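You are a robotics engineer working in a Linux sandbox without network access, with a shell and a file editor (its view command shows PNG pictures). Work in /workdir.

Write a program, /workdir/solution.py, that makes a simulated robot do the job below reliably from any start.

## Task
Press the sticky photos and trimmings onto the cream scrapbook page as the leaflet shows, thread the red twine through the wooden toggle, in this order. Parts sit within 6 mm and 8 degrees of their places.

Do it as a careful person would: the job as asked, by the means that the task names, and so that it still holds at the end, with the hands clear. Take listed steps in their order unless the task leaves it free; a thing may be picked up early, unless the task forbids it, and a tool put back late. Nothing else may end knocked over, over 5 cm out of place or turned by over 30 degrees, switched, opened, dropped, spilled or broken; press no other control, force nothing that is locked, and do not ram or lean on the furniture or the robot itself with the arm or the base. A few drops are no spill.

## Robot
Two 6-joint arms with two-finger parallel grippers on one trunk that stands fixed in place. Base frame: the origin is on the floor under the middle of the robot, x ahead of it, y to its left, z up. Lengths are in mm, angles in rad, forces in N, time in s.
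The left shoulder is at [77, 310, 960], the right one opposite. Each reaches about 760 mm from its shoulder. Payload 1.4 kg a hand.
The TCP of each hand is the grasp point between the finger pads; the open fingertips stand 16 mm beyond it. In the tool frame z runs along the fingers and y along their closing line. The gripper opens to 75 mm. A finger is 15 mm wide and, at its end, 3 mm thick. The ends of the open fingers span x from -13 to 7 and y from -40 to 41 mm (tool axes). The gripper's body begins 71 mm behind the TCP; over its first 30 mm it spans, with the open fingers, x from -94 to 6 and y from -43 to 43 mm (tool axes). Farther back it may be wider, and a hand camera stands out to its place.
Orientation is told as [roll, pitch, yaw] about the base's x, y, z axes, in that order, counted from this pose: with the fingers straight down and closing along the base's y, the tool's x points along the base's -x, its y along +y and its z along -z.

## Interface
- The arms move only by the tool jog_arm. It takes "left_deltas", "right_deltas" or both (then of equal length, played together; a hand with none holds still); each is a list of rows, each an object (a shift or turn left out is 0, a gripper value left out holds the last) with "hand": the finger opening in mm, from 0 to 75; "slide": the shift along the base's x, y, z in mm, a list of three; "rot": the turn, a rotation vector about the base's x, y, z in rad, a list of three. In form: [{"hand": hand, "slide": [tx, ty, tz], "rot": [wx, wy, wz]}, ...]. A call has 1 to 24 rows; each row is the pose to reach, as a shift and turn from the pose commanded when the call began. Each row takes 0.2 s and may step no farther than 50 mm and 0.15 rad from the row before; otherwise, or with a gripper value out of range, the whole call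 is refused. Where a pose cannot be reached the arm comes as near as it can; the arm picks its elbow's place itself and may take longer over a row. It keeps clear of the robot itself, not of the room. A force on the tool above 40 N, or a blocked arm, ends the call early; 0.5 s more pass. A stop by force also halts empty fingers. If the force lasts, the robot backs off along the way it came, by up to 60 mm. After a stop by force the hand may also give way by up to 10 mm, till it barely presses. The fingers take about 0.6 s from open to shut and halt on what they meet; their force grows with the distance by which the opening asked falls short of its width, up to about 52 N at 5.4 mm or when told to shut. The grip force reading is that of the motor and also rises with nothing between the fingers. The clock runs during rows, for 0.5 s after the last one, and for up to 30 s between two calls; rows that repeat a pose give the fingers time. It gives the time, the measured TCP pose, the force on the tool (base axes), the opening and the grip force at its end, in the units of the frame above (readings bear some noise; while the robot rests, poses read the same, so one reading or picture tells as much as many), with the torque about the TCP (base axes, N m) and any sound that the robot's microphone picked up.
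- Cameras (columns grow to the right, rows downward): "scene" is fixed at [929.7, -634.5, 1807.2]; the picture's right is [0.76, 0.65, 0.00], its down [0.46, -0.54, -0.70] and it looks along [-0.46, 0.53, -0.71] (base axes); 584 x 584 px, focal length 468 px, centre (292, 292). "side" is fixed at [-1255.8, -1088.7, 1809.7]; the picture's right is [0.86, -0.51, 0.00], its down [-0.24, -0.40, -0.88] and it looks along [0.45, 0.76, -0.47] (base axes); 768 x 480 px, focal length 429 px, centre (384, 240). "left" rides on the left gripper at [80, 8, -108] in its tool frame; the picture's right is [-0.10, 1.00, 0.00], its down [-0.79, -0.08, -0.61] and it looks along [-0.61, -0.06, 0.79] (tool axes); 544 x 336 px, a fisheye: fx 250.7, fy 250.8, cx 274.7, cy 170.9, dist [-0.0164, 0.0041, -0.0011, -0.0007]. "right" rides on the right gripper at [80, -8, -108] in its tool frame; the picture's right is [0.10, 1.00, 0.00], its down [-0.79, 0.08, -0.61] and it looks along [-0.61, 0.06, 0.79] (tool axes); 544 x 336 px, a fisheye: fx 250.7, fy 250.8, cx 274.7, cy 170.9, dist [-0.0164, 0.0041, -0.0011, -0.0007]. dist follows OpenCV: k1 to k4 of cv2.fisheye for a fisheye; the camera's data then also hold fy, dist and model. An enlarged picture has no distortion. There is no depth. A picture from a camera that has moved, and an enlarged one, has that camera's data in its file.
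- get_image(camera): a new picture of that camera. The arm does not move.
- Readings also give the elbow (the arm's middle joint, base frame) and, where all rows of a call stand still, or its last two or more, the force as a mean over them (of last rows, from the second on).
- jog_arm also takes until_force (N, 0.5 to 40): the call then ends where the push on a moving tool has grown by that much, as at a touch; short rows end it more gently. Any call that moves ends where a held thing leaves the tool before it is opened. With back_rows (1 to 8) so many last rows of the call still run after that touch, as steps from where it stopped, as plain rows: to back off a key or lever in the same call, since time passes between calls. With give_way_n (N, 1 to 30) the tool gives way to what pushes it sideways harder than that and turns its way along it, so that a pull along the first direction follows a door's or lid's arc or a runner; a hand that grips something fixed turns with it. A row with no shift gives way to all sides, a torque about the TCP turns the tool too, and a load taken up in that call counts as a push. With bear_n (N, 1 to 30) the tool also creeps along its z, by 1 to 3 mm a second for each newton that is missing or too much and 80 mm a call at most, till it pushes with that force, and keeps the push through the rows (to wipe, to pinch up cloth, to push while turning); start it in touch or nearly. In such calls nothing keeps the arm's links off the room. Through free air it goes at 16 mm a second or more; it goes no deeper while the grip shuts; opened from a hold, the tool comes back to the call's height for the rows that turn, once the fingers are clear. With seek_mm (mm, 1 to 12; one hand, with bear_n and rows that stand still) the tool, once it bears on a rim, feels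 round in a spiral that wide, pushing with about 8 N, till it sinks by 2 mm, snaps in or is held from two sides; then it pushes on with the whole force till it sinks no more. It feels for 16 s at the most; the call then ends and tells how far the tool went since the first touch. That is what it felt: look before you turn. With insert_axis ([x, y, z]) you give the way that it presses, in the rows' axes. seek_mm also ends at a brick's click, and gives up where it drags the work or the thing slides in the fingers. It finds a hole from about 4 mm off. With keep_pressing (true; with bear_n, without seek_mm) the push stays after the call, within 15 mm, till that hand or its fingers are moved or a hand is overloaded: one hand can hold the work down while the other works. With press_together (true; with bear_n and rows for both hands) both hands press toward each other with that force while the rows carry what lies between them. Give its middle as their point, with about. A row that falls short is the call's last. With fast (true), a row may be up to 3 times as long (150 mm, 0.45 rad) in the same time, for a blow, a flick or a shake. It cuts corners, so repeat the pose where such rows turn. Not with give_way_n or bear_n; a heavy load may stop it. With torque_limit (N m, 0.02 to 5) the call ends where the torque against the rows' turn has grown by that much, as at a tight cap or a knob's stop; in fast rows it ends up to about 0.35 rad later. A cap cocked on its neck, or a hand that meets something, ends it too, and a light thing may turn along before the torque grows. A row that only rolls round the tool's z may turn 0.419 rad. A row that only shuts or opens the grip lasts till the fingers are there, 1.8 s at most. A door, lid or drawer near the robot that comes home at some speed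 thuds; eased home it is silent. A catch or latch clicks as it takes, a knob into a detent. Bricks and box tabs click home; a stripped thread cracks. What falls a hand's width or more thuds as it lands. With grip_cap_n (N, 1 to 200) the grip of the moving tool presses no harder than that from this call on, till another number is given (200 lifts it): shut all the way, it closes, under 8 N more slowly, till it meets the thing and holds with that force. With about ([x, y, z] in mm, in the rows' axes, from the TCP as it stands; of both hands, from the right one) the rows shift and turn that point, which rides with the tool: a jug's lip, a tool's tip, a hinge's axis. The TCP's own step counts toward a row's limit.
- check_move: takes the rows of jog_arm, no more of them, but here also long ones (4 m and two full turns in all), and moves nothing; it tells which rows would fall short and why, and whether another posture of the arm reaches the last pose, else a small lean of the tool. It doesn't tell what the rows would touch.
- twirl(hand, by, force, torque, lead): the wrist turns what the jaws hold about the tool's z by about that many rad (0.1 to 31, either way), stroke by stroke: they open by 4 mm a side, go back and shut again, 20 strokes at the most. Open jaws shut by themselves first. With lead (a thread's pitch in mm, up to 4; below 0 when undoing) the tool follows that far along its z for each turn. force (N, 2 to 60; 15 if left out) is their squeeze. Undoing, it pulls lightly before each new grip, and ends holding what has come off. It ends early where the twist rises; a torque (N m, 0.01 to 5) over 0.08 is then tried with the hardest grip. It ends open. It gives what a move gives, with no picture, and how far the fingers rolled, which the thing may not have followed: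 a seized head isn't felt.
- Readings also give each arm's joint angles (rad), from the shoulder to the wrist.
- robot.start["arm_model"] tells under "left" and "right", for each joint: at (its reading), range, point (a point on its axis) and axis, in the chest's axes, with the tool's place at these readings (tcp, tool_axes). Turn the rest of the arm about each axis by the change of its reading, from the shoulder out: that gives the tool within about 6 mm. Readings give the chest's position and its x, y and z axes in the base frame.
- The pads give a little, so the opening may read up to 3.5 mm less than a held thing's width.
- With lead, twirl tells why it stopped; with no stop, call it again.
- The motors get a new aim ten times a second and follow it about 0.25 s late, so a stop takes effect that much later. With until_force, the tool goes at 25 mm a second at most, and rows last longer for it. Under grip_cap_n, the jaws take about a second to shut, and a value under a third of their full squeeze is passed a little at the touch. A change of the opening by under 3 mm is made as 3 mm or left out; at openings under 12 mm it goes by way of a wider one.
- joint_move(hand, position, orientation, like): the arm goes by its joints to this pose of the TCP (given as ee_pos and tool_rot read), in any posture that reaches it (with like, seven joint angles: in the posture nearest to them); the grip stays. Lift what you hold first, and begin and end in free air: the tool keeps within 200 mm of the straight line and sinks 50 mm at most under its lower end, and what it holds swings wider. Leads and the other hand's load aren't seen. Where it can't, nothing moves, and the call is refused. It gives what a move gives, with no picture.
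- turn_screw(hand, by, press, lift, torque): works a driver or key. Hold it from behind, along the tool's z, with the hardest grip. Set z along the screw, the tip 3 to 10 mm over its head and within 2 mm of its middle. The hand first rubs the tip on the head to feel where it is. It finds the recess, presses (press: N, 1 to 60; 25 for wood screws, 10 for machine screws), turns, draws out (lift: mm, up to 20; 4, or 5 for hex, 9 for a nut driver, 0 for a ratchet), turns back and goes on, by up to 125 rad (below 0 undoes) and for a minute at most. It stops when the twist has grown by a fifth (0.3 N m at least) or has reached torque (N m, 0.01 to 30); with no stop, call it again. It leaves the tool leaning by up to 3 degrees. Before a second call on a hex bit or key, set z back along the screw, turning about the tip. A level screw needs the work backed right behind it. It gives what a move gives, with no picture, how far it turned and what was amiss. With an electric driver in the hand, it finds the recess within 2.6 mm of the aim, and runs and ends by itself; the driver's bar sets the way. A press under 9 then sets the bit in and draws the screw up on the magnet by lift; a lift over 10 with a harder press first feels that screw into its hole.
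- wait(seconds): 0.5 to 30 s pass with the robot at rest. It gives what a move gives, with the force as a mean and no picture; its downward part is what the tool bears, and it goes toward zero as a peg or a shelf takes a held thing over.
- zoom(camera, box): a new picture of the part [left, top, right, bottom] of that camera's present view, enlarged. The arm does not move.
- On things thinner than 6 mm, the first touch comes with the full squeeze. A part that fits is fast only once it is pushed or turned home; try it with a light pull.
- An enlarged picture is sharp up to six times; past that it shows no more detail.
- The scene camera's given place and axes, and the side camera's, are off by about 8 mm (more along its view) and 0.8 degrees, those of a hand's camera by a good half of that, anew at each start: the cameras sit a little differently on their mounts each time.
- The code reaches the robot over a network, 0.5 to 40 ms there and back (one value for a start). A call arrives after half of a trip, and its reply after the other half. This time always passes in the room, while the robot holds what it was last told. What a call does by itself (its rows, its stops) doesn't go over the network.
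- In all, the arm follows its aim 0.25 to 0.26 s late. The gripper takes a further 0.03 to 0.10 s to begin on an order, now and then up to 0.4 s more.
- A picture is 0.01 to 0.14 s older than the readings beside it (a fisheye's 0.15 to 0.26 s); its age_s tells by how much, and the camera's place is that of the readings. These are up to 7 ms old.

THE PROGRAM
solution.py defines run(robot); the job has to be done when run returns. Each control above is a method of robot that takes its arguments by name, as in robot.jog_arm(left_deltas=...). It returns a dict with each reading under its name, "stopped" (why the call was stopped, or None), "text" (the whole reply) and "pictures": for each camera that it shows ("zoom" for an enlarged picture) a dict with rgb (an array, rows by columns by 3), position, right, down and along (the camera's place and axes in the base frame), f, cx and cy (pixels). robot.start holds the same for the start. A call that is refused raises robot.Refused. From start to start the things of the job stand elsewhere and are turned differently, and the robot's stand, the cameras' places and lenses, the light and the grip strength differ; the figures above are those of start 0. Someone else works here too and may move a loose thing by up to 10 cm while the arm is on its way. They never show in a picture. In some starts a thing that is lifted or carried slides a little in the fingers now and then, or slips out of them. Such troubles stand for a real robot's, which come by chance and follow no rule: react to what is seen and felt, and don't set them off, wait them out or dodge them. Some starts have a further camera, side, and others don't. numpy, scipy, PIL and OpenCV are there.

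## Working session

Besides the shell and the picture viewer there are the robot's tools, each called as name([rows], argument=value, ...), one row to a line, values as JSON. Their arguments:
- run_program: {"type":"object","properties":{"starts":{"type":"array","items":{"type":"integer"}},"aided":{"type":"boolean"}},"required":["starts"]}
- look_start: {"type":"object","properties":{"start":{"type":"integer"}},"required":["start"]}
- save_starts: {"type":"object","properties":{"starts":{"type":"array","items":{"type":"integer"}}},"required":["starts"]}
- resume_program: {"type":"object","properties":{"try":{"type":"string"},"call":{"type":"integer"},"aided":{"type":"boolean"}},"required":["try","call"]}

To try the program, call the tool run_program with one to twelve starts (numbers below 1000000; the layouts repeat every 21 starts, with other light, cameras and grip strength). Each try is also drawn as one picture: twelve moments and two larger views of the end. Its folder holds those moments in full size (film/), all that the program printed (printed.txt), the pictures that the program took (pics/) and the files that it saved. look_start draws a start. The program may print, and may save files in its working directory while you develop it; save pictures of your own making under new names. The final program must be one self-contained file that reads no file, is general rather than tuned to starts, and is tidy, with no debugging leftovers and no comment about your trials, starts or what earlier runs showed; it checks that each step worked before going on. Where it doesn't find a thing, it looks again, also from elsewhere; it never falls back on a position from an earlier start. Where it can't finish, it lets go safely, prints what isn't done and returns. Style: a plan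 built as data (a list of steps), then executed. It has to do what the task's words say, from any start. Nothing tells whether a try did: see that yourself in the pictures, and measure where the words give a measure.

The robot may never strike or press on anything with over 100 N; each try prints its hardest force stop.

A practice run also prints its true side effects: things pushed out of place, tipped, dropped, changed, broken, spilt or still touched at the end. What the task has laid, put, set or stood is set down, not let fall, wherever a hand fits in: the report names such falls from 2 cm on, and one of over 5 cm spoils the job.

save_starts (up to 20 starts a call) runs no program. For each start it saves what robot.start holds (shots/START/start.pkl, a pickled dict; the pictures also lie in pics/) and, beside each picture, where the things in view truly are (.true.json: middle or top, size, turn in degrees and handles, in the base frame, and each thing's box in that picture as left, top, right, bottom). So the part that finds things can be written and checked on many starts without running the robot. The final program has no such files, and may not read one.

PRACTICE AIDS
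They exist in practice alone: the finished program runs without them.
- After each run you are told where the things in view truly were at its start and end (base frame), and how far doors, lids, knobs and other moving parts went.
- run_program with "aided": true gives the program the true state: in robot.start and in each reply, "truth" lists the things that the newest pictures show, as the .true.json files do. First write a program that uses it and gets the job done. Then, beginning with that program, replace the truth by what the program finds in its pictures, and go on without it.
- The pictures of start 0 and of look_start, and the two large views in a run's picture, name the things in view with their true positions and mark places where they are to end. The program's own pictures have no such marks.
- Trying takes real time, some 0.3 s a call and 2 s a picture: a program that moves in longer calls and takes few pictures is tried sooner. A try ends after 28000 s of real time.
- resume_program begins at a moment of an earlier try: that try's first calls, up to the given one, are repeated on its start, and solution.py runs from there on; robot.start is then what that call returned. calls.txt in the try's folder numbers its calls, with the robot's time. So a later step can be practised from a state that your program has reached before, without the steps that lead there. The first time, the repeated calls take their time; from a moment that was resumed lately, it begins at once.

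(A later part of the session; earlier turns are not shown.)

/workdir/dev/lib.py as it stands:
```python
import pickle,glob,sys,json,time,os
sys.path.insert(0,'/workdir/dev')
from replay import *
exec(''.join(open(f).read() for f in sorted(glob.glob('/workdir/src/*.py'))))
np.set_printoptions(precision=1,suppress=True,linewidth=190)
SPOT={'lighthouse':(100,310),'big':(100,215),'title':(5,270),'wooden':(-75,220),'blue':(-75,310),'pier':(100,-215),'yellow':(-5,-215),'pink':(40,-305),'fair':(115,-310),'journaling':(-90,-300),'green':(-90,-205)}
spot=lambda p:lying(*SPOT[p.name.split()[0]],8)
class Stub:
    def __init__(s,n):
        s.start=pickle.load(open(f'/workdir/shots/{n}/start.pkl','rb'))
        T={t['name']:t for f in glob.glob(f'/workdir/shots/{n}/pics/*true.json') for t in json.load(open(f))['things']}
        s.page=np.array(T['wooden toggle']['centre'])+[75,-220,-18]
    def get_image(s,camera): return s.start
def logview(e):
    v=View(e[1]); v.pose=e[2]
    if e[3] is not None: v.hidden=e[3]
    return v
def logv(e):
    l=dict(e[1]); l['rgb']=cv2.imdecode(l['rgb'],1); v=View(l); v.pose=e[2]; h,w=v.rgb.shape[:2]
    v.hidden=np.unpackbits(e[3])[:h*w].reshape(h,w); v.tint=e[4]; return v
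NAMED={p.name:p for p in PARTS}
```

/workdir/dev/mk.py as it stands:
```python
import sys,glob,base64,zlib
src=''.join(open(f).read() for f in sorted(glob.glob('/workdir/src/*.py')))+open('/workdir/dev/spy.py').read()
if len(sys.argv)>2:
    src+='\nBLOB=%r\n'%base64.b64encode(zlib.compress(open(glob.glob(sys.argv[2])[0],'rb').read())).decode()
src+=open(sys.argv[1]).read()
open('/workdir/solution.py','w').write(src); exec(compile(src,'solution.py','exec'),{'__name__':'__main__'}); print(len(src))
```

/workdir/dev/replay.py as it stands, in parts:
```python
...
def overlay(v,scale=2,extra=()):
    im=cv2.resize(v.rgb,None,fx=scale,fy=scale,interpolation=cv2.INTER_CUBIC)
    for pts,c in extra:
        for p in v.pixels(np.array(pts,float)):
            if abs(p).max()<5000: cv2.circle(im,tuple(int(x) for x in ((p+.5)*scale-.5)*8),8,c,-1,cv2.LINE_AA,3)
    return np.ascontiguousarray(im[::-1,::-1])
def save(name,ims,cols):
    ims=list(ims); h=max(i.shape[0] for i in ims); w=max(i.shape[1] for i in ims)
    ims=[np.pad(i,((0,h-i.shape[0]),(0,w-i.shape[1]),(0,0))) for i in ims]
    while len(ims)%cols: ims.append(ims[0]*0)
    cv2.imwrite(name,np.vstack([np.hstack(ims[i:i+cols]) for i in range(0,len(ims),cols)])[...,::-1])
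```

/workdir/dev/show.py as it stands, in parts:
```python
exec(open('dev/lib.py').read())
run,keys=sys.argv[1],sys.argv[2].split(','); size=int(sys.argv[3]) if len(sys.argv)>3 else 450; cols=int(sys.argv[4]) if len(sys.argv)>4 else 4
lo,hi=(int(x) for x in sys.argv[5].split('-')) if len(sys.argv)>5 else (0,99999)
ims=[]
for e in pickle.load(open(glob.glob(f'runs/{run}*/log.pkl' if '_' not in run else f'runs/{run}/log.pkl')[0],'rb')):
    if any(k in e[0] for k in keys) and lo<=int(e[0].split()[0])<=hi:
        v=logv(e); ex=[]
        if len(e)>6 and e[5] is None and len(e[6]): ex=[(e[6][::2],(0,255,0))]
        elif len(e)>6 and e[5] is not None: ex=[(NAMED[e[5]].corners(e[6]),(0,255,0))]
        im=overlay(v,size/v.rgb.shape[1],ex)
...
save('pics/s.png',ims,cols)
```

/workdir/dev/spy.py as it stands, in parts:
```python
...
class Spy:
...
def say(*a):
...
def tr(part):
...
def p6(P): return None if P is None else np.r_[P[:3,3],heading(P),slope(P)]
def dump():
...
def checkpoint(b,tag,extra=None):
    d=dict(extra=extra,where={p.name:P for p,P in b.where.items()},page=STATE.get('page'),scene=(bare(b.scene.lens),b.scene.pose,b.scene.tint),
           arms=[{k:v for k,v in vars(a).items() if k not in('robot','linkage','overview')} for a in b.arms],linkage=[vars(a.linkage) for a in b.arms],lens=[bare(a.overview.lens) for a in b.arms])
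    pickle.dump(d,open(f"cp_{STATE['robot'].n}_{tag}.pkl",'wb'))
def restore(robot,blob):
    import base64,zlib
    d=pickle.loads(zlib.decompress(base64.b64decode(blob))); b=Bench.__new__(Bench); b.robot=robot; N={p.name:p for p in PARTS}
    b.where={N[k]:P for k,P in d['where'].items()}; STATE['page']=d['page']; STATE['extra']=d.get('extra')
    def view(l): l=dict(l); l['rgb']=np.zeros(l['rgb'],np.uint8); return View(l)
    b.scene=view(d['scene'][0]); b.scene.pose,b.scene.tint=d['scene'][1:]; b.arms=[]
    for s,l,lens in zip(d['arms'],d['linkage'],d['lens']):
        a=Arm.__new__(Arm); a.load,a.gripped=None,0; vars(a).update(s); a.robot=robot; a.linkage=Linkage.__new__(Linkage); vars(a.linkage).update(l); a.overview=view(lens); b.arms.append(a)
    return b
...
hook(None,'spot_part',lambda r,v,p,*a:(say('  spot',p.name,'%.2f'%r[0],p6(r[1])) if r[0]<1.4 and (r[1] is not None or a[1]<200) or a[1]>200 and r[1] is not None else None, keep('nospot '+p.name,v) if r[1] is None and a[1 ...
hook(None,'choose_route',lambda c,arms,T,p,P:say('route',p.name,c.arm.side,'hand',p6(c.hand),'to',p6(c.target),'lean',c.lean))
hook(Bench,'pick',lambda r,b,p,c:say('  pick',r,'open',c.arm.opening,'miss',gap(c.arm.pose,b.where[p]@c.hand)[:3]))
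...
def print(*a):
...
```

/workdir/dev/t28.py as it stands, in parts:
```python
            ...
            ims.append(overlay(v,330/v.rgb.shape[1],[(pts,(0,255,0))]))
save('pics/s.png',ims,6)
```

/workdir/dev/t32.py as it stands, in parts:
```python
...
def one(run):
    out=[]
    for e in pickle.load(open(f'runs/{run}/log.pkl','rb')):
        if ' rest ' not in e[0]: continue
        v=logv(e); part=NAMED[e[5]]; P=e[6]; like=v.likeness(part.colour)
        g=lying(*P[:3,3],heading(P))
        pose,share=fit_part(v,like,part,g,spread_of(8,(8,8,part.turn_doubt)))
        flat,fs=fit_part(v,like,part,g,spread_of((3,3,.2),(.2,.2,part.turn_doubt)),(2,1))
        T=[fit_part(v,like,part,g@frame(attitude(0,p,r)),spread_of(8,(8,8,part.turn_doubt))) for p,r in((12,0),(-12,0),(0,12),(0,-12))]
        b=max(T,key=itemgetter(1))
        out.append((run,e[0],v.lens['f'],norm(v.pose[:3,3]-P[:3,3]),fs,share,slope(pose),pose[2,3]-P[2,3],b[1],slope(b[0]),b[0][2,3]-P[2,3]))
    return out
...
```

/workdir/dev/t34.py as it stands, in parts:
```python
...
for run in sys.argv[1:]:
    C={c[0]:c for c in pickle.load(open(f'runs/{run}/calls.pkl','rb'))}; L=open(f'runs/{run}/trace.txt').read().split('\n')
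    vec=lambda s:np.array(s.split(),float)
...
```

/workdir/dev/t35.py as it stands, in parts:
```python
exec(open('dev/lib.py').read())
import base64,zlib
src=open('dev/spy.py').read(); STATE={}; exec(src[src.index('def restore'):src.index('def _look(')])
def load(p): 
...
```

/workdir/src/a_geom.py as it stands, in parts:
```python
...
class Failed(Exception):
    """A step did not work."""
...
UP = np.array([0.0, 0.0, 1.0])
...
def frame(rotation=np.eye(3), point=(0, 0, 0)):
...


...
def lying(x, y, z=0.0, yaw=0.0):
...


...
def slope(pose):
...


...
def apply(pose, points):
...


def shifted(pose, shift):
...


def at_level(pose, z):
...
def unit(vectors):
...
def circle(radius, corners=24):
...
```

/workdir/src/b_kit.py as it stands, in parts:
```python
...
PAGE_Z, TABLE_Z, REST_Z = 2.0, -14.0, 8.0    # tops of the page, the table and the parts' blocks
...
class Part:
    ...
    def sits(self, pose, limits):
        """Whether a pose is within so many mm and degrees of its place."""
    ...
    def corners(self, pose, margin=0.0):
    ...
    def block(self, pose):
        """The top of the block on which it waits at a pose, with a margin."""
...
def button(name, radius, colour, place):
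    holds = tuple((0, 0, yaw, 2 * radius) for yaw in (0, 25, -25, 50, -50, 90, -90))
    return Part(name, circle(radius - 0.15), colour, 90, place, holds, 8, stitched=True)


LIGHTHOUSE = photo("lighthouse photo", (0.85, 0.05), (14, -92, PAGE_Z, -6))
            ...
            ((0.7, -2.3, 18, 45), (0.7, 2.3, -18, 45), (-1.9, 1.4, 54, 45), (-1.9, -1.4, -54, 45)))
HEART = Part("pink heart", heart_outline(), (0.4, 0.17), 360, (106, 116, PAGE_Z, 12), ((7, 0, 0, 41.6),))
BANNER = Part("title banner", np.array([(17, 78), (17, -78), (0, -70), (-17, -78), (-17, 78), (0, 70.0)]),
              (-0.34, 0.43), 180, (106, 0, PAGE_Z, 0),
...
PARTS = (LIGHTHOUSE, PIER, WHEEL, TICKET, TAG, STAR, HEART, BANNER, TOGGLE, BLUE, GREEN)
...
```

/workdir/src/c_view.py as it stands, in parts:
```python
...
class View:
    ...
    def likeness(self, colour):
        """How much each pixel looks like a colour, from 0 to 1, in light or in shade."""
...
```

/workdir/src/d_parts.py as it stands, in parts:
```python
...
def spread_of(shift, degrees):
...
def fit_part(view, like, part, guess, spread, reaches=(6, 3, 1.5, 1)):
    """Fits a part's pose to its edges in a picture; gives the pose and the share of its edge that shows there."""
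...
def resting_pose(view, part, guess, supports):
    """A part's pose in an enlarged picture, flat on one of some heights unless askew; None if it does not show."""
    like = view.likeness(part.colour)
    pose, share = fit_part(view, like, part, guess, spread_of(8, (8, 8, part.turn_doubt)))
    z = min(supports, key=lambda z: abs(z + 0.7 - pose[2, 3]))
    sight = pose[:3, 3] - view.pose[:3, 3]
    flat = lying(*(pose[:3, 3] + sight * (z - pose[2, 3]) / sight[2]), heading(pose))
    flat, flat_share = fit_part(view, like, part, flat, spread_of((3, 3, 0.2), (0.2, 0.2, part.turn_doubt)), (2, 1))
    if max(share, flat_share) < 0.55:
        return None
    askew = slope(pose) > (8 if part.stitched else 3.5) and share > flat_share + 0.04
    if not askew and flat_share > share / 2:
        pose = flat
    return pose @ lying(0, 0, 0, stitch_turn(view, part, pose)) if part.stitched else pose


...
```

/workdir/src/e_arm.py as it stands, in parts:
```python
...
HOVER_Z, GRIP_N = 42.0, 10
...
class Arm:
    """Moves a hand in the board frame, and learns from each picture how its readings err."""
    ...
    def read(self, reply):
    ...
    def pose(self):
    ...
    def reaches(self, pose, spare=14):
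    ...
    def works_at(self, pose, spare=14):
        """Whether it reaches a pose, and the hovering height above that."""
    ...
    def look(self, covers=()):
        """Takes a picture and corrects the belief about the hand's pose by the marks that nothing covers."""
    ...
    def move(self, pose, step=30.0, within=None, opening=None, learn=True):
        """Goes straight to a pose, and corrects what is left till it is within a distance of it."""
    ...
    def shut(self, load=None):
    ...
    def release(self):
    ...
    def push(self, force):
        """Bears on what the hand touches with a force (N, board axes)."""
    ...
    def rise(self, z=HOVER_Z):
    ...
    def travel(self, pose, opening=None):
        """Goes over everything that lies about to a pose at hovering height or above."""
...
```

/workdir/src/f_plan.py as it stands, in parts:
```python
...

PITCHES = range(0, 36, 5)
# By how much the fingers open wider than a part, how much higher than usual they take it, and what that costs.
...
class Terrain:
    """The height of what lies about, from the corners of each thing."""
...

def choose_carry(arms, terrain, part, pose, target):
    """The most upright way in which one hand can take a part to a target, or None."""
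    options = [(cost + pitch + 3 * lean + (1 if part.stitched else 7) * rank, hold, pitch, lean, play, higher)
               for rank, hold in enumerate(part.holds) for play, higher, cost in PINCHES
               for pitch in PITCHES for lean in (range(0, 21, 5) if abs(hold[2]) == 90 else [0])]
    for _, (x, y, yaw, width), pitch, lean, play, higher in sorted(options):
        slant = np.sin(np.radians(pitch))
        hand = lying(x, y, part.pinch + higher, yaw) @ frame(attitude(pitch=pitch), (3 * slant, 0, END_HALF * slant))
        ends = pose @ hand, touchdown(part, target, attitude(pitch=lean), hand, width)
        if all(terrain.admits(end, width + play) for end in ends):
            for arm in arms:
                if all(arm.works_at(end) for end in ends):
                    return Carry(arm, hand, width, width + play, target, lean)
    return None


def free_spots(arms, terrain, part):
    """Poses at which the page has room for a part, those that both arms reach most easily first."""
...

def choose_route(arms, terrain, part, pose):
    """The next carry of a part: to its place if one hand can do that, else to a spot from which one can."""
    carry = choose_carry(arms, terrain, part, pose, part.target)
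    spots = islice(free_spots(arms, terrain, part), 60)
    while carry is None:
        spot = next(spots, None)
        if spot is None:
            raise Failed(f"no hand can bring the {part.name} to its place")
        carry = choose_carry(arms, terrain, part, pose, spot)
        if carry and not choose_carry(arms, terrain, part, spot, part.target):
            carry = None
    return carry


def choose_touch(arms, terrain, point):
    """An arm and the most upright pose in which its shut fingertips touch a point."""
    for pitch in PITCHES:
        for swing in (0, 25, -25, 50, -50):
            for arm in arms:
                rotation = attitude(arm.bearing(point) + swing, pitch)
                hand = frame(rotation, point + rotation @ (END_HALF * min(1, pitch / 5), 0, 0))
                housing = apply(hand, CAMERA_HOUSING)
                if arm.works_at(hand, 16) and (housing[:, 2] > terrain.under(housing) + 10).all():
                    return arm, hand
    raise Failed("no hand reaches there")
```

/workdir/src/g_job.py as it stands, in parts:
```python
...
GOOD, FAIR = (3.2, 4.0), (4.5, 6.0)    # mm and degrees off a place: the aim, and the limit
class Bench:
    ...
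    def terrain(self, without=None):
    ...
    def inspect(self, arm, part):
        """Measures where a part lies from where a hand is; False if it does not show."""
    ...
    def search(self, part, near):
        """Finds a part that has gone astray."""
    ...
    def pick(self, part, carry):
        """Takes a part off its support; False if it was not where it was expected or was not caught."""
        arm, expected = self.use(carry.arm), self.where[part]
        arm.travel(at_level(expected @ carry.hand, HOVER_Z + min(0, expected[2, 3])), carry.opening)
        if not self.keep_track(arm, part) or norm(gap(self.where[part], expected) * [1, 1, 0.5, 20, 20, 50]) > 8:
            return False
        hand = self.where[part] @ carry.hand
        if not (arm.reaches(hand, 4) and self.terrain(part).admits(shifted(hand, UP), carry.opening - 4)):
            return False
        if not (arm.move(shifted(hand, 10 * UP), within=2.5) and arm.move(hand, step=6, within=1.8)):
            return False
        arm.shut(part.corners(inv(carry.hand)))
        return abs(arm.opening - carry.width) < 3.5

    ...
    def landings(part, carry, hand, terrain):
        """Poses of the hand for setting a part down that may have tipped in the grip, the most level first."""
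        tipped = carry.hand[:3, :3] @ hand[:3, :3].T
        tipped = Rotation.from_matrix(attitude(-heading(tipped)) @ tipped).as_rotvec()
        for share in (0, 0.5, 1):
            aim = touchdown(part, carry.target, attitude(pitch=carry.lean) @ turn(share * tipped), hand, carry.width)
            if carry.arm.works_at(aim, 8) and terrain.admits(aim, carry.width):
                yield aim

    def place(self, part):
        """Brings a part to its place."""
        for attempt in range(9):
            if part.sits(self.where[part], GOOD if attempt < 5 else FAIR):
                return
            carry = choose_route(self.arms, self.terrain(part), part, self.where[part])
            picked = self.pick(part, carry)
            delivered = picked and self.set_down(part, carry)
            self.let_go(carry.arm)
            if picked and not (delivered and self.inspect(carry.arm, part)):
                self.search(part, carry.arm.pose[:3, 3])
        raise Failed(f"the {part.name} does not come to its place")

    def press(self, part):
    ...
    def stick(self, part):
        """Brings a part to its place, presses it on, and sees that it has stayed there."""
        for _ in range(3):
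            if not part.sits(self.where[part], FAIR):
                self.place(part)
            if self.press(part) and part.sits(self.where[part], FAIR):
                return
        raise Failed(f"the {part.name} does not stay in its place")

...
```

```bash
cd /workdir; cat > dev/t36.py <<'E'
exec(open('dev/lib.py').read())
import re,dataclasses
from multiprocessing import Pool
def one(run):
    out=[]; T={}
    for l in open(f'runs/{run}/trace.txt'):
        m=re.match(r'\s*(\d+)\s+\d+\s+rest (\w+ button).*true \[(.*?)\]',l)
        if m: T[f'{m[1]} rest {m[2]}']=np.array(m[3].split(),float)
    for e in pickle.load(open(f'runs/{run}/log.pkl','rb')):
        if e[0] not in T or norm(e[2][:3,3])>600: continue
        v=logv(e); p0=NAMED[e[5]]; t=T[e[0]]; like=v.likeness(p0.colour); row=[]
        z=min((2,8,9),key=lambda z:abs(z+4-t[2])); P=e[6]; s=P[:3,3]-v.pose[:3,3]; g=lying(*(P[:3,3]+s*(z-P[2,3])/s[2]))
        for dr,h in((0,8),(.2,8),(0,7.4),(.1,7.5),(.15,7.3)):
            part=dataclasses.replace(p0,outline=circle(norm(p0.outline[0])-dr),height=h)
            f,fs=fit_part(v,like,part,g,spread_of((3,3,.2),(.2,.2,.1)),(2,1))
            q,qs=fit_part(v,like,part,g,spread_of(8,(8,8,.1)))
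            d=f[:2,3]-t[:2]; row.append((fs,d@unit(s[:2]),norm(d),qs,q[2,3]-z,slope(q)))
        out.append(row)
        if e[0]=='565 rest blue button' and '10' in run: print(np.array(row)*[100,1,1,100,1,1])
    return out
A=np.array(sum(Pool(2).map(one,[os.path.basename(d) for d in glob.glob('runs/035_*')]),[])); np.set_printoptions(precision=2)
print(A.shape); print(A.mean(0)); print(A.min(0)); print(A.max(0))
E
python dev/t36.py
```

```text
[[33.3  2.   2.4 75.  -3.4  3. ]
 [54.2  1.4  1.9 75.  -3.2  3.2]
 [62.5  1.   1.5 70.8 -2.2  1.6]
 [66.7  1.   1.5 70.8 -1.4  2.1]
 [70.8  1.2  1.7 75.  -0.6  1.8]]
(65, 5, 6)
[[ 0.88  0.06  0.64  0.94 -1.23  2.4 ]
 [ 0.9   0.07  0.66  0.94  0.58  2.42]
 [ 0.87  0.22  0.67  0.94 -0.16  2.61]
 [ 0.85  0.2   0.71  0.94  0.58  2.58]
 [ 0.79  0.21  0.79  0.94  1.29  2.5 ]]
[[ 0.33 -0.97  0.07  0.71 -4.03  0.37]
 [ 0.54 -1.2   0.08  0.71 -3.17  0.84]
 [ 0.54 -0.98  0.05  0.71 -2.8   0.09]
 [ 0.5  -1.08  0.14  0.71 -1.87  0.42]
 [ 0.5  -1.14  0.23  0.75 -0.88  0.15]]
[[1.   2.05 2.44 1.   0.84 4.97]
 [1.   1.37 1.93 1.   2.25 4.87]
 [1.   1.04 1.48 1.   2.01 5.33]
 [1.   1.03 1.47 1.   2.42 5.32]
 [1.   1.26 1.67 1.   3.1  5.51]]
```

```bash
cd /workdir; python - <<'E'
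def sub(f,a,b):
    s=open('src/'+f).read(); assert s.count(a)==1,(f,a,s.count(a)); open('src/'+f,'w').write(s.replace(a,b))
sub('b_kit.py','circle(radius - 0.15)','circle(radius - 0.35)')
sub('b_kit.py','''(106, 116, PAGE_Z, 12), ((7, 0, 0, 41.6),))''','''(106, 116, PAGE_Z, 12),
             ((7, 0, 0, 41.6), (7.5, 0, 18, 40.6), (7.5, 0, -18, 40.6)))''')
sub('d_parts.py','''    if not askew and flat_share > share / 2:
''','''    if pose[2, 3] < min(supports) - 3 or not askew and flat_share > share / 2:
''')
sub('f_plan.py','PITCHES = range(0, 36, 5)','PITCHES = (0, 5, 10, 15, 20, 25, 30, 35, 37.5)')
sub('f_plan.py','def choose_carry(arms, terrain, part, pose, target):\n    """The most upright way in which one hand can take a part to a target, or None."""',
 'def choose_carry(arms, terrain, part, pose, target, spare):\n    """The most upright way in which one hand can take a part to a target with some reach to spare, or None."""')
sub('f_plan.py','arm.works_at(end) for end','arm.works_at(end, spare) for end')
s=open('src/f_plan.py').read(); a=s.index('def choose_route'); b=s.index('def choose_touch')
s=s[:a]+'''def choose_route(arms, terrain, part, pose):
    """The next carry of a part: to its place if one hand can do that, else to a spot from which one can; or None."""
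    for spare in (14, 7):
        direct = choose_carry(arms, terrain, part, pose, part.target, spare)
        if direct:
            return direct
        for spot in islice(free_spots(arms, terrain, part), 40):
            if choose_carry(arms, terrain, part, spot, part.target, spare):
                carry = choose_carry(arms, terrain, part, pose, spot, spare)
                if carry:
                    return carry
    return None


'''+s[b:]
open('src/f_plan.py','w').write(s)
sub('g_job.py','arm.reaches(hand, 4)','arm.reaches(hand, 2)')
sub('g_job.py','works_at(aim, 8)','works_at(aim, 3)')
sub('g_job.py','''        for attempt in range(9):
            if part.sits(self.where[part], GOOD if attempt < 5 else FAIR):
                return
            carry = choose_route(self.arms, self.terrain(part), part, self.where[part])
            picked = self.pick(part, carry)
''','''        for attempt in range(9):
            carry = choose_route(self.arms, self.terrain(part), part, self.where[part])
            if part.sits(self.where[part], GOOD if carry and attempt < 5 else FAIR):
                return
            if carry is None:
                self.search(part, self.where[part][:3, 3])
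                raise Failed(f"no hand can bring the {part.name} to its place")
            picked = self.pick(part, carry)
''')
s=open('dev/spy.py').read()
s=s.replace("say('route',p.name,c.arm.side,'hand',p6(c.hand),'to',p6(c.target),'lean',c.lean))","say('route',p.name,c.arm.side,'hand',p6(c.hand),'to',p6(c.target),'lean',c.lean,c.opening-c.width) if c and not p.sits(P,GOOD) else say('route None',p.name) if not c else None)")
s=s.replace("d=dict(extra=extra,","d=dict(extra=extra,blocks=b.blocks,").replace("STATE['extra']=d.get('extra')","STATE['extra']=d.get('extra'); b.blocks=d.get('blocks',[])")
open('dev/spy.py','w').write(s)
E
cat > dev/t37.py <<'E'
exec(open('dev/lib.py').read())
r=Stub(0); arms=[Arm(r,s) for s in('left','right')]
for x,y in((495,-70),(495,-20),(495,30),(495,-220),(520,-120),(395,-20),(345,-120),(445,60)):
    for a in arms: a.board=frame(point=(x,y,754))
    W={p:spot(p) for p in PARTS}; t=time.time(); out=[]
    for p in PARTS:
        o=p.name.split()[-2][:4]+':'
        for k in range(3):
            T=Terrain([q.corners(W[q],3) for q in PARTS if q is not p]+[q.block(spot(q)) for q in PARTS])
            c=choose_route(arms,T,p,W[p])
            if c is None: o+='NONE'; W[p]=p.target; break
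            o+='%s%.0f'%(c.arm.side[0],slope(c.hand)); W[p]=c.target
            if np.allclose(c.target,p.target): break
        try: choose_touch(arms,T,apply(W[p],(0,0,p.height)))
        except Failed: o+='NOPRESS'
        out.append(o)
    print(x,y,*out,'%.0fs'%(time.time()-t))
E
python dev/t37.py
```

```text
495 -70 ligh:l15r0 pier:r15 whee:l20 fair:r20 jour:r0 yell:r20 pink:r5l35 titl:l38 wood:l0 blue:l30 gree:r0 5s
495 -20 ligh:l38 pier:r15 whee:l20 fair:r20 jour:r0 yell:r25 pink:r5l30 titl:l35 wood:l0 blue:l20 gree:r0 4s
495 30 ligh:l30 pier:r25 whee:l15 fair:r20 jour:r0 yell:r25 pink:r10l25 titl:l38 wood:l0 blue:l0 gree:r0 2s
495 -220 ligh:l25r0 pier:r20 whee:r35 fair:r30 jour:r0 yell:r20 pink:r25 titl:r30 wood:r0 blue:r15 gree:r0 1s
520 -120 ligh:l25r5 pier:r20 whee:l30 fair:r30 jour:r0 yell:r25 pink:NONENOPRESS titl:l5r5 wood:l10 blue:r35 gree:r0 61s
395 -20 ligh:l20 pier:r0 whee:l0 fair:r0 jour:r0 yell:r0 pink:r35 titl:l25 wood:l0 blue:l0 gree:r0 0s
345 -120 ligh:l35 pier:r0 whee:l0 fair:r0 jour:r0r0 yell:r0 pink:r5 titl:r15 wood:l0 blue:r15 gree:r0 15s
445 60 ligh:l15 pier:r20 whee:l5 fair:r10 jour:r0 yell:r20 pink:r0l10 titl:l15 wood:l0 blue:l0 gree:r0 1s
```

```bash
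cd /workdir; python - <<'E'
def sub(f,a,b):
    s=open('src/'+f).read(); assert s.count(a)==1,(f,a,s.count(a)); open('src/'+f,'w').write(s.replace(a,b))
sub('g_job.py','''            carry = choose_route(self.arms, self.terrain(part), part, self.where[part])
            if part.sits(self.where[part], GOOD if carry and attempt < 5 else FAIR):
                return
            if carry is None:
                self.search(part, self.where[part][:3, 3])
                raise Failed(f"no hand can bring the {part.name} to its place")
''','''            if part.sits(self.where[part], GOOD if attempt < 5 else FAIR):
                return
            carry = choose_route(self.arms, self.terrain(part), part, self.where[part])
            if carry is None:
                break
''')
sub('g_job.py','''        raise Failed(f"the {part.name} does not come to its place")
''','''        if not part.sits(self.where[part], FAIR):
            self.search(part, self.where[part][:3, 3])
            raise Failed("no hand brings it to its place")
''')
E
for n in 9 17 8 11 12 13 14 18 19 28; do echo "== $n"; grep -h " see \| lined\| inserted\| sides" runs/035_start$n/trace.txt | sed -E 's/ \(array.*//; s/see (True|False) \[[^]]*\]/see \1/; s/ +/ /g; s/(sides \[[^]]*\]).*/\1/; s/(inserted \w+).*/\1/' | cut -d' ' -f4- | cut -c1-100 | tr '\n' '|'; echo; done; python - <<'E'
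import cv2,numpy as np,pickle,sys
exec(open('dev/lib.py').read())
ims=[]
for n in(9,17,8,11,12,13,14,18,19,28):
    e=[e for e in pickle.load(open(f'runs/035_start{n}/log.pkl','rb')) if 'strands' in e[0]][-1]; v=logv(e)
    im=overlay(v,380/v.rgb.shape[1]); cv2.putText(im,str(n),(5,16),0,.6,(255,255,0),2); ims.append(im)
save('pics/s.png',ims,5)
E
```

```text
== 9
see True tip in hand [-40.4 -2.1 6.4] way [96.9 8.9 23. ] tip in hole [28.2 0.8 7.2]|see True tip in hand [-40.4 -2.3 6. ] way [97.3 8.2 21.7] tip in hole [16.5 1. -1.2]|lined True [ 5.2 -0.1 -0.8]|inserted True|sides [79, 22]|sides [97, 39]|sides [88, 47]|sides [88, 47]|
== 17
see True tip in hand [-38.6 -10.7 11.3] way [93. 35.5 9. ] tip in hole [30.9 -7.7 15.4]|see True tip in hand [-39.6 -10.4 11.1] way [94.1 33.3 5.6] tip in hole [13.4 1.3 1.3]|lined True [5.7 0.5 0.4]|inserted True|sides [70, 24]|sides [76, 44]|sides [81, 46]|sides [81, 46]|
== 8
see True tip in hand [-40.2 -1.3 6.6] way [95.4 4.4 29.7] tip in hole [29.3 0.5 8.5]|see True tip in hand [-40.1 -2.3 6.5] way [96.2 10.3 25.2] tip in hole [13.2 1.1 -1. ]|lined True [ 6.8 0.1 -0.2]|inserted True|sides [76, 21]|sides [95, 39]|sides [91, 47]|sides [91, 47]|
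== 11
see True tip in hand [-39.8 -0.1 12.7] way [99.8 -0.9 6.9] tip in hole [26.9 3.7 4.5]|see True tip in hand [-39.9 -0. 12.4] way [99.8 -1.6 5.5] tip in hole [13.6 0.3 -1.5]|lined True [ 4.6 -0.6 -0.3]|inserted True|sides [78, 22]|sides [99, 45]|sides [104, 50]|sides [103, 50]|
== 12
see True tip in hand [-40.2 1.3 8.3] way [98.5 -7.1 15.5] tip in hole [28.5 6.1 2.8]|see True tip in hand [-39.9 1.8 8.4] way [98.7 -9.3 13.2] tip in hole [13. 1.5 -1.8]|lined True [6.2 0.9 0.2]|inserted True|sides [80, 20]|sides [103, 40]|sides [100, 49]|sides [87, 49]|
== 13
see True tip in hand [-39.8 -1.7 7.7] way [96.5 4.8 25.9] tip in hole [26.4 -2. 5.1]|see True tip in hand [-39.8 -2. 6.9] way [97. 6.8 23.4] tip in hole [18.2 0.1 0. ]|see True tip in hand [-38.4 -2.1 6.9] way [97.8 7.7 19.2] tip in hole [ 7.5 0.2 -1.2]|see True tip in hand [-39.4 -2.4 5.5] way [97.3 6.3 22.3] tip in hole [17.9 1.3 -0.6]|lined True [ 8.1 -0.5 0.3]|inserted True|sides [80, 18]|sides [108, 31]|sides [95, 47]|sides [96, 47]|
== 14
see True tip in hand [-43.6 3.8 2.2] way [ 93.6 -15.3 31.6] tip in hole [31.3 5. -2.2]|see True tip in hand [-42.5 8.6 3.2] way [ 90.8 -32.5 26.6] tip in hole [11.9 4.7 -3.6]|lined True [6.5 0.1 0.7]|inserted True|sides [83, 20]|sides [78, 40]|sides [100, 47]|sides [100, 47]|
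== 18
see True tip in hand [-39.8 0.5 9.4] way [99. -3.3 13.7] tip in hole [30.6 2.1 7. ]|see True tip in hand [-39.2 0.5 9.1] way [99. -4.2 13.4] tip in hole [15.1 0.1 -1.1]|lined True [4.9 1.1 0.1]|inserted True|sides [68, 22]|sides [72, 40]|sides [83, 48]|sides [83, 48]|
== 19
see True tip in hand [-39.2 -0.9 15.3] way [99.9 1.1 3.4] tip in hole [30.2 4.3 13.5]|see True tip in hand [-39.1 -1.3 15.2] way [99.9 4.5 -0.4] tip in hole [15.6 0.1 2.4]|lined True [6.5 0.6 0. ]|inserted True|sides [67, 23]|sides [71, 43]|sides [87, 49]|sides [89, 49]|
== 28
see True tip in hand [-39.7 -4.5 12.4] way [97.8 11.1 17.7] tip in hole [29.4 -1.2 12.6]|see True tip in hand [-38.4 -5.4 12.3] way [98. 14.2 14.2] tip in hole [16.7 -0.4 0.6]|see True tip in hand [-39.6 -4.9 11.9] way [98.4 11.8 13.2] tip in hole [11.9 0.5 -1.1]|see True tip in hand [-39.3 -4.4 11.2] way [98.7 8.6 13.4] tip in hole [14.9 2.5 -0.8]|lined True [ 7.7 1.1 -0. ]|inserted True|sides [73, 22]|sides [85, 42]|sides [92, 50]|sides [97, 50]|
```

View /workdir/pics/s.png

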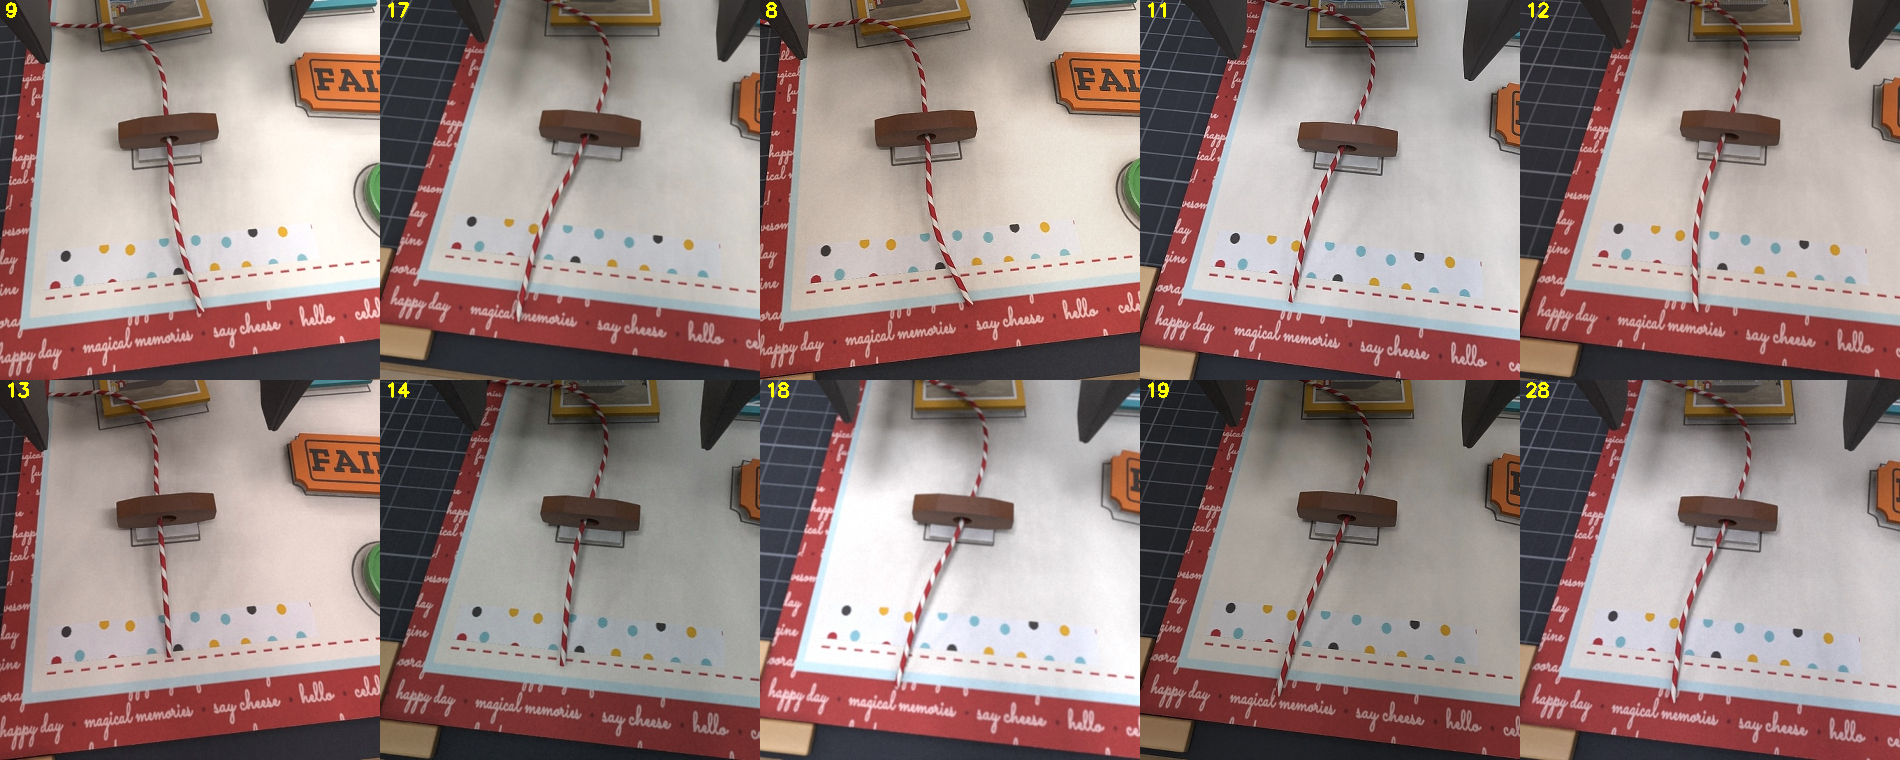

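```bash
cd /workdir; grep -n "push\|bear_n" dev/x*.py dev/e*.py | cut -c1-220 | head -20; grep -l "bear_n\|push(" runs/0[012]*/solution.py | tr '\n' ' '; grep -h " push " runs/035_*/trace.txt | sed -E 's/.*F \[(.*)\]/\1/' | python -c "
import sys,numpy as np
A=np.array([l.split() for l in sys.stdin],float); print(len(A),np.percentile(A[:,2],[0,5,50,95,100]),np.percentile(np.hypot(A[:,0],A[:,1]),[50,95,100]))"
```

```text
dev/x3.py:43:    a.push((0,0,-18)); say('push'); robot.wait(seconds=2); say('wait')
dev/e3.py:22:    r=robot.jog_arm(right_deltas=[{'slide':[0,0,0]}]*10,bear_n=15); rec('bear',r); print(r['text'])
runs/009_start0/solution.py runs/010_start0/solution.py runs/011_start0/solution.py runs/012_start0/solution.py runs/013_start0/solution.py runs/014_start0/solution.py runs/015_start0/solution.py runs/016_start0/solution.py runs/017_start0/solution.py runs/018_start15/solution.py runs/019_start15/solution.py runs/020_start0/solution.py runs/021_start0/solution.py runs/022_start0/solution.py runs/023_start0/solution.py runs/024_start4/solution.py runs/024_start5/solution.py runs/025_start4/solution.py runs/026_start4/solution.py runs/027_start4/solution.py runs/028_start4/solution.py runs/029_start4/solution.py 126 [13.3 13.8 15.  17.4 18.4] [1.22261814 2.91933127 4.68187996]
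```

```bash
cd /workdir; sed -n 30,45p dev/x3.py | cut -c1-260; echo ---; cat dev/x4.py | cut -c1-260; echo ---; cat dev/x5.py | cut -c1-260; echo ---; cat dev/x6.py | cut -c1-200; ls runs/035_start28/cp_*; ls *.md notes* 2>/dev/null
```

```text
    a.move(shifted(G,(0,0,30))); shot(a,'held',bx(shifted(Q,(0,0,30))))
    a.move(shifted(G,(0,0,3)),within=1.5); a.move(shifted(G,(0,0,-2)),learn=False); say('set'); a.grip(w); a.move(shifted(G,(0,0,30))); shot(a,'set',bx(Q))
    def nudge(sg):
        t=tr(name,page); T=lying(t[0],t[1]-sg*34,14)
        a.move(shifted(T,(0,0,25)),opening=0); a.grip(0); a.move(T,within=2); out=[]; y0=a.reading[1,3]
        for k in range(1,10):
            a.jog([a.linkage.inverse(shifted(a.command,(0,2*sg,0)))[0]]*2); out.append((round(gap(a.command,a.reading)[1],1),tr(name,page)[1]))
            if abs(tr(name,page)[1]-t[1])>2.5: break
        print('nudge',np.array(out).T,tr(name,page))
        a.move(T); a.move(shifted(T,(0,0,25)))
    nudge(1)
    t=tr(name,page); T=lying(t[0],t[1],22,0)
    a.move(shifted(T,(0,0,20)),opening=0); a.move(shifted(T,(0,0,5)),within=1.5); a.move(shifted(T,(0,0,-1)),learn=False)
    a.push((0,0,-18)); say('push'); robot.wait(seconds=2); say('wait')
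    a.move(shifted(T,(0,0,25)),learn=False)
    nudge(-1)
---
def run(robot):
    robot=Spy(robot)
    try:
        b=Bench(robot); b.find_page(); b.locate(PARTS)
        for a in b.arms[::-1]: b.calibrate(a)
        for p in PARTS:
            try: b.stick(p)
            except Failed: say(traceback.format_exc())
        t=Threader(b); a,end=t.take(); say('took',a.opening,p6(a.pose),end[[0,-1]].ravel(),tw()); checkpoint(b,'took')
        box=lambda:apply(a.pose,[(x,y,0) for x in(-50,40) for y in(-45,45)])
        snap(b,a,'shut',box()); scene(b,'shut',a.pose[:3,3])
        a.move(at_level(a.pose,32),step=8); snap(b,a,'lift',box()); scene(b,'lift',a.pose[:3,3]); say(tw())
        a.move(frame(attitude(0,20,-10),(0,300,32)),step=12); snap(b,a,'mid',box()); scene(b,'mid',a.pose[:3,3],110); say(tw())
        a.move(frame(attitude(0,20,-20),(-20,88,32)),step=12); snap(b,a,'there',box()); scene(b,'there',a.pose[:3,3],110); say(tw())
    except Exception: say(traceback.format_exc()); print(traceback.format_exc())
    finally: dump()
---
def run(robot):
    robot=Spy(robot)
    try:
        b=Bench(robot); b.find_page(); b.locate(PARTS)
        for a in b.arms[::-1]: b.calibrate(a)
        for p in (WHEEL,TOGGLE): b.stick(p)
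        t=Threader(b); t.take(); a=t.arm; say('took',a.opening,p6(a.pose),t.end[[0,-1]].ravel(),tw()); checkpoint(b,'took',t.end)
        box=lambda:apply(a.pose,[(x,y,0) for x in(-50,40) for y in(-45,45)])
        snap(b,a,'shut',box()); scene(b,'shut',a.pose[:3,3])
        a.move(at_level(a.pose,30),step=8); snap(b,a,'lift',box()); scene(b,'lift',a.pose[:3,3]); say(tw())
        t.carry(); snap(b,a,'there',box()); scene(b,'there',a.pose[:3,3],110); say(tw(),p6(a.pose))
        t.post_watcher(); snap(b,t.watcher,'watch',box()); checkpoint(b,'there',t.end)
        t.sight(apply(a.pose,t.end))
    except Exception: say(traceback.format_exc()); print(traceback.format_exc())
    finally: dump()
---
def run(robot):
    robot=Spy(robot)
    try:
        b=restore(robot,BLOB); t=Threader(b); t.end=STATE['extra']; a=t.arm; w=t.watcher
        t.carry(); t.post_watcher(); t.insert(); a.grip(TWINE_JAWS); a.rise(); checkpoint(b,'in',t.end)
        t.feed(); b.use(None); scene(b,'up',t.hole[:3,3],110)
    except Exception: say(traceback.format_exc()); print(traceback.format_exc())
    finally: dump()
runs/035_start28/cp_127_pier.pkl
runs/035_start28/cp_175_wheel.pkl
runs/035_start28/cp_220_fair.pkl
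runs/035_start28/cp_266_journaling.pkl
runs/035_start28/cp_312_yellow.pkl
runs/035_start28/cp_367_pink.pkl
runs/035_start28/cp_407_title.pkl
runs/035_start28/cp_452_wooden.pkl
runs/035_start28/cp_497_blue.pkl
runs/035_start28/cp_543_green.pkl
runs/035_start28/cp_553_review.pkl
runs/035_start28/cp_580_took.pkl
runs/035_start28/cp_642_in.pkl
runs/035_start28/cp_694_review.pkl
runs/035_start28/cp_72_lighthouse.pkl
```

```bash
cd /workdir; cat > dev/x8.py <<'E'
def run(robot):
    robot=Spy(robot)
    try:
        b=restore(robot,BLOB); p=LIGHTHOUSE; a=b.arms[1]
        def press(off,F,secs):
            _,hand=choose_touch([a],b.terrain(),apply(b.where[p],(*off,p.height)))
            a.travel(at_level(hand,HOVER_Z),0); b.look(a)
            if a.opening>3: a.shut()
            a.move(shifted(hand,5*UP),step=12,within=2); a.move(shifted(hand,-UP),step=3,learn=False)
            a.push(-F*UP); r=robot.wait(seconds=secs); say('waited',r['text'][-300:].replace('\n',' ')); a.rise()
        def lift():
            b.inspect(a,p); c=choose_carry([a],b.terrain(p),p,b.where[p],p.target,14); b.pick(p,c); P=a.pose
            for dz in(2,5,12):
                a.move(shifted(P,dz*UP),step=3); b.look(a); say('lift',dz,p6(a.pose),a.force,tr(p))
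            a.move(P,step=3,within=1); a.release(); a.rise()
        press((0,0),33,5); lift()
        for off in((30,18),(30,-18),(-30,18),(-30,-18),(0,0)): press(off,26,3)
        lift()
    except Exception: say(traceback.format_exc()); print(traceback.format_exc())
    finally: dump()
E
python dev/mk.py dev/x8.py 'runs/035_start28/cp_72_*'
```

```text
117091
```

resume_program(try="035_start28", call=72, aided=true)

```text
start 28: the program ran to its end; ended at 230 s after 120 calls; force stops 0; side effects: none; picture: runs/036_start28/film.png
truly, at the start (base frame, mm): big wheel photo middle [495.0, -5.0, 766.0], turned -90.0 degrees; pier photo middle [495.0, -435.0, 766.0], turned -90.0 degrees; lighthouse photo middle [495.0, 90.0, 766.0], turned -90.0 degrees; title banner middle [400.0, 50.0, 766.0], turned -90.0 degrees; journaling tag middle [305.0, -520.0, 766.0], turned -90.0 degrees; fair ticket middle [510.0, -530.0, 766.0], turned -90.0 degrees; pink heart middle [434.0, -525.0, 766.0], turned -90.0 degrees; yellow star middle [392.0, -435.0, 766.0], turned -90.0 degrees; stitched green button middle [305.0, -425.0, 766.0], turned -90.0 degrees; stitched blue button middle [320.0, 90.0, 766.0], turned -90.0 degrees; wooden toggle middle [320.0, 0.0, 772.0], turned -90.0 degrees; red twine middle [512.0, 262.0, 745.0]; scrapbook page middle [395.0, -220.0, 755.0], turned -90.0 degrees; black project board middle [395.0, -220.0, 751.0], turned -90.0 degrees; page leaflet middle [717.0, -197.0, 873.0], turned -100.0 degrees
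truly, at the end (base frame, mm): big wheel photo middle [495.0, -5.0, 766.0], turned -90.0 degrees; pier photo middle [495.0, -435.0, 766.0], turned -90.0 degrees; lighthouse photo middle [408.0, -313.0, 759.0], turned -96.0 degrees; title banner middle [400.0, 50.0, 766.0], turned -90.0 degrees; journaling tag middle [305.0, -520.0, 766.0], turned -90.0 degrees; fair ticket middle [510.0, -530.0, 766.0], turned -90.0 degrees; pink heart middle [434.0, -525.0, 766.0], turned -90.0 degrees; yellow star middle [392.0, -435.0, 766.0], turned -90.0 degrees; stitched green button middle [305.0, -425.0, 766.0], turned -90.0 degrees; stitched blue button middle [320.0, 90.0, 766.0], turned -90.0 degrees; wooden toggle middle [320.0, 0.0, 772.0], turned -90.0 degrees; red twine middle [512.0, 262.0, 745.0]; scrapbook page middle [394.0, -220.0, 755.0], turned -90.0 degrees; black project board middle [395.0, -220.0, 751.0], turned -90.0 degrees; page leaflet middle [717.0, -197.0, 873.0], turned -100.0 degrees
```

```bash
cd /workdir; cut -c1-260 runs/036_start28/trace.txt | grep -v waited; grep waited runs/036_start28/trace.txt | head -1
```

```text
   7    96   push True right [  9.8 -93.3   3.6  -0.8   0.9] F [ 3.   0.  28.9]
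  12   105   rest lighthouse photo [ 13.5 -92.9   2.1  -6.3   0. ] true [ 13. -93.   5.  -6.   0.]
  16   107   rest lighthouse photo [ 13.6 -93.    2.1  -6.3   0.2] true [ 13. -93.   5.  -6.   0.]
  25   118   pick True open 53.5 miss [-1.5  0.6 -0.3]
  28   120 lift 2 [ 12.7 -93.1   3.4  -6.5   0.1] [-0.2  0.2 -0.8] [ 13. -93.   6.  -6.   0.]
  31   122 lift 5 [ 13.6 -93.    6.7  -6.5   0.1] [ 0.3 -0.1 -0.5] [ 14. -93.   9.  -6.   0.]
  34   125 lift 12 [ 14.1 -93.   14.8  -6.5   0. ] [ 0.  -0.2 -0.5] [ 15. -93.  17.  -6.   0.]
  50   143   push True right [ 41.4 -77.5   5.8   1.6   1.2] F [ 2.  -0.2 22.8]
  59   157   push True right [  37.8 -112.     5.7   -3.9    1.1] F [ 2.3 -0.4 22.8]
  68   170   push True right [-18.7 -71.6   6.8   3.1   1.2] F [ 2.3 -0.4 22.7]
  77   183   push True right [ -19.  -106.     6.6   -3.5    0.7] F [ 2.4 -0.3 22.4]
  86   196   push True right [ 12.2 -92.5   6.3  -0.7   0.3] F [ 2.2 -1.  23. ]
  92   203   rest lighthouse photo [ 13.4 -92.7   2.2  -6.2   0. ] true [ 13. -93.   6.  -6.   0.]
  96   205   rest lighthouse photo [ 13.6 -92.8   2.1  -6.2   0.2] true [ 13. -93.   6.  -6.   0.]
 101   212   pick True open 53.5 miss [-0.2  0.5  0.4]
 104   214 lift 2 [ 13.  -92.1   4.2  -6.3   0.1] [-0.1 -0.2 -0.6] [ 12. -92.   7.  -6.   0.]
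 107   216 lift 5 [ 14.8 -92.3   8.7  -6.3   0.5] [ 1.   0.2 -0.8] [ 14. -92.  11.  -6.   0.]
 110   219 lift 12 [ 14.2 -92.3  15.3  -6.3   0.4] [ 0.1 -0.  -0.8] [ 13. -92.  18.  -6.   0.]
   8   102 waited 2] right_gripper_width: 0.0 right_grip_force: 4.1 right_joint angles: [-0.026, 0.693, 0.0, 1.761, 0.688, 1.597, -0.01] right_elbow: [249.1, -305.0, 1163.0] chest position: [-0.4, 0.4, 960.1] chest axes: [[1.0, 0.0, 0.0003], [0.0, 1.0, -0.0003], [-0.0003, 0.0003, 1.0]] head pan, tilt: [-0.225, 0.998]
```

```bash
cd /workdir; python - <<'E'
import re,glob,numpy as np
for f in sorted(glob.glob('runs/03[245]_*/trace.txt')):
    out=[]
    for l in open(f):
        m=re.search(r'held (\w+ ?\w* \w+) \[.*moved \[(.*?)\]',l)
        if m:
            v=np.array(m[2].split(),float)
            if np.linalg.norm(v[:3])>3.5 or np.linalg.norm(v[3:])>5: out.append((l.split()[0],m[1].split()[-2],v.round().astype(int).tolist()))
    if out: print(f[5:16],out)
E
```

```text
032_start15 [('461', 'title', [1, 0, -4, 0, -1, 0])]
034_start15 [('303', 'pink', [-1, -2, 0, 0, -2, 9])]
034_start6/ [('143', 'pier', [2, 2, 4, 0, -1, 0])]
035_start11 [('49', 'lighthouse', [-4, -2, -1, 0, 6, 1])]
035_start18 [('261', 'fair', [6, -12, 0, 0, -3, 1]), ('267', 'fair', [2, 10, 0, 0, 0, -1]), ('673', 'blue', [0, 0, -1, 0, 5, 0])]
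```

```bash
cd /workdir; f(){ awk -v lo=$2 -v hi=$3 '$1>=lo && $1<=hi && $1 ~ /^[0-9]+$/' runs/035_start$1/trace.txt | grep -v Traceback | cut -c1-170; echo; }; f 18 245 280; f 18 498 510; python dev/show.py 035_start18 "held fair,unlocated" 600 3 255-505
```

```text
 256   280   pick True open 53.2 miss [ 3.7 -0.6  4.5]
 261   286   held fair ticket [-52.4 -13.1  21.9  -6.8   3.3] moved [  6.4 -11.7   0.3   0.1  -3.    1.2] true [-57.  -2.  29.  -8.   1.]
 267   291   held fair ticket [-61.1   7.5   6.9  -8.7   0.6] moved [ 1.6 10.4 -0.1 -0.5  0.1 -0.6] true [-67.   8.  15.  -9.   3.]
 277   301   set True open 65.1

 498   535   pick True open 33.8 miss [ 0.3 -1.1 -0.7]
 502   541 NOT LOCATED left [-116.1   57.4   37.   -90.5    5. ]
 502   541   look left [56.4 56.4 45.6 56.8 43.6 56.7 56.4] [-116.1   57.4   37.   -90.5    5. ]
 503   541   held title banner [-116.4   59.2   36.4   -0.2    0.2] moved [-0.   0.4  0.1 -0.   0.   0. ] true [-117.   58.   38.    0.    0.]
```

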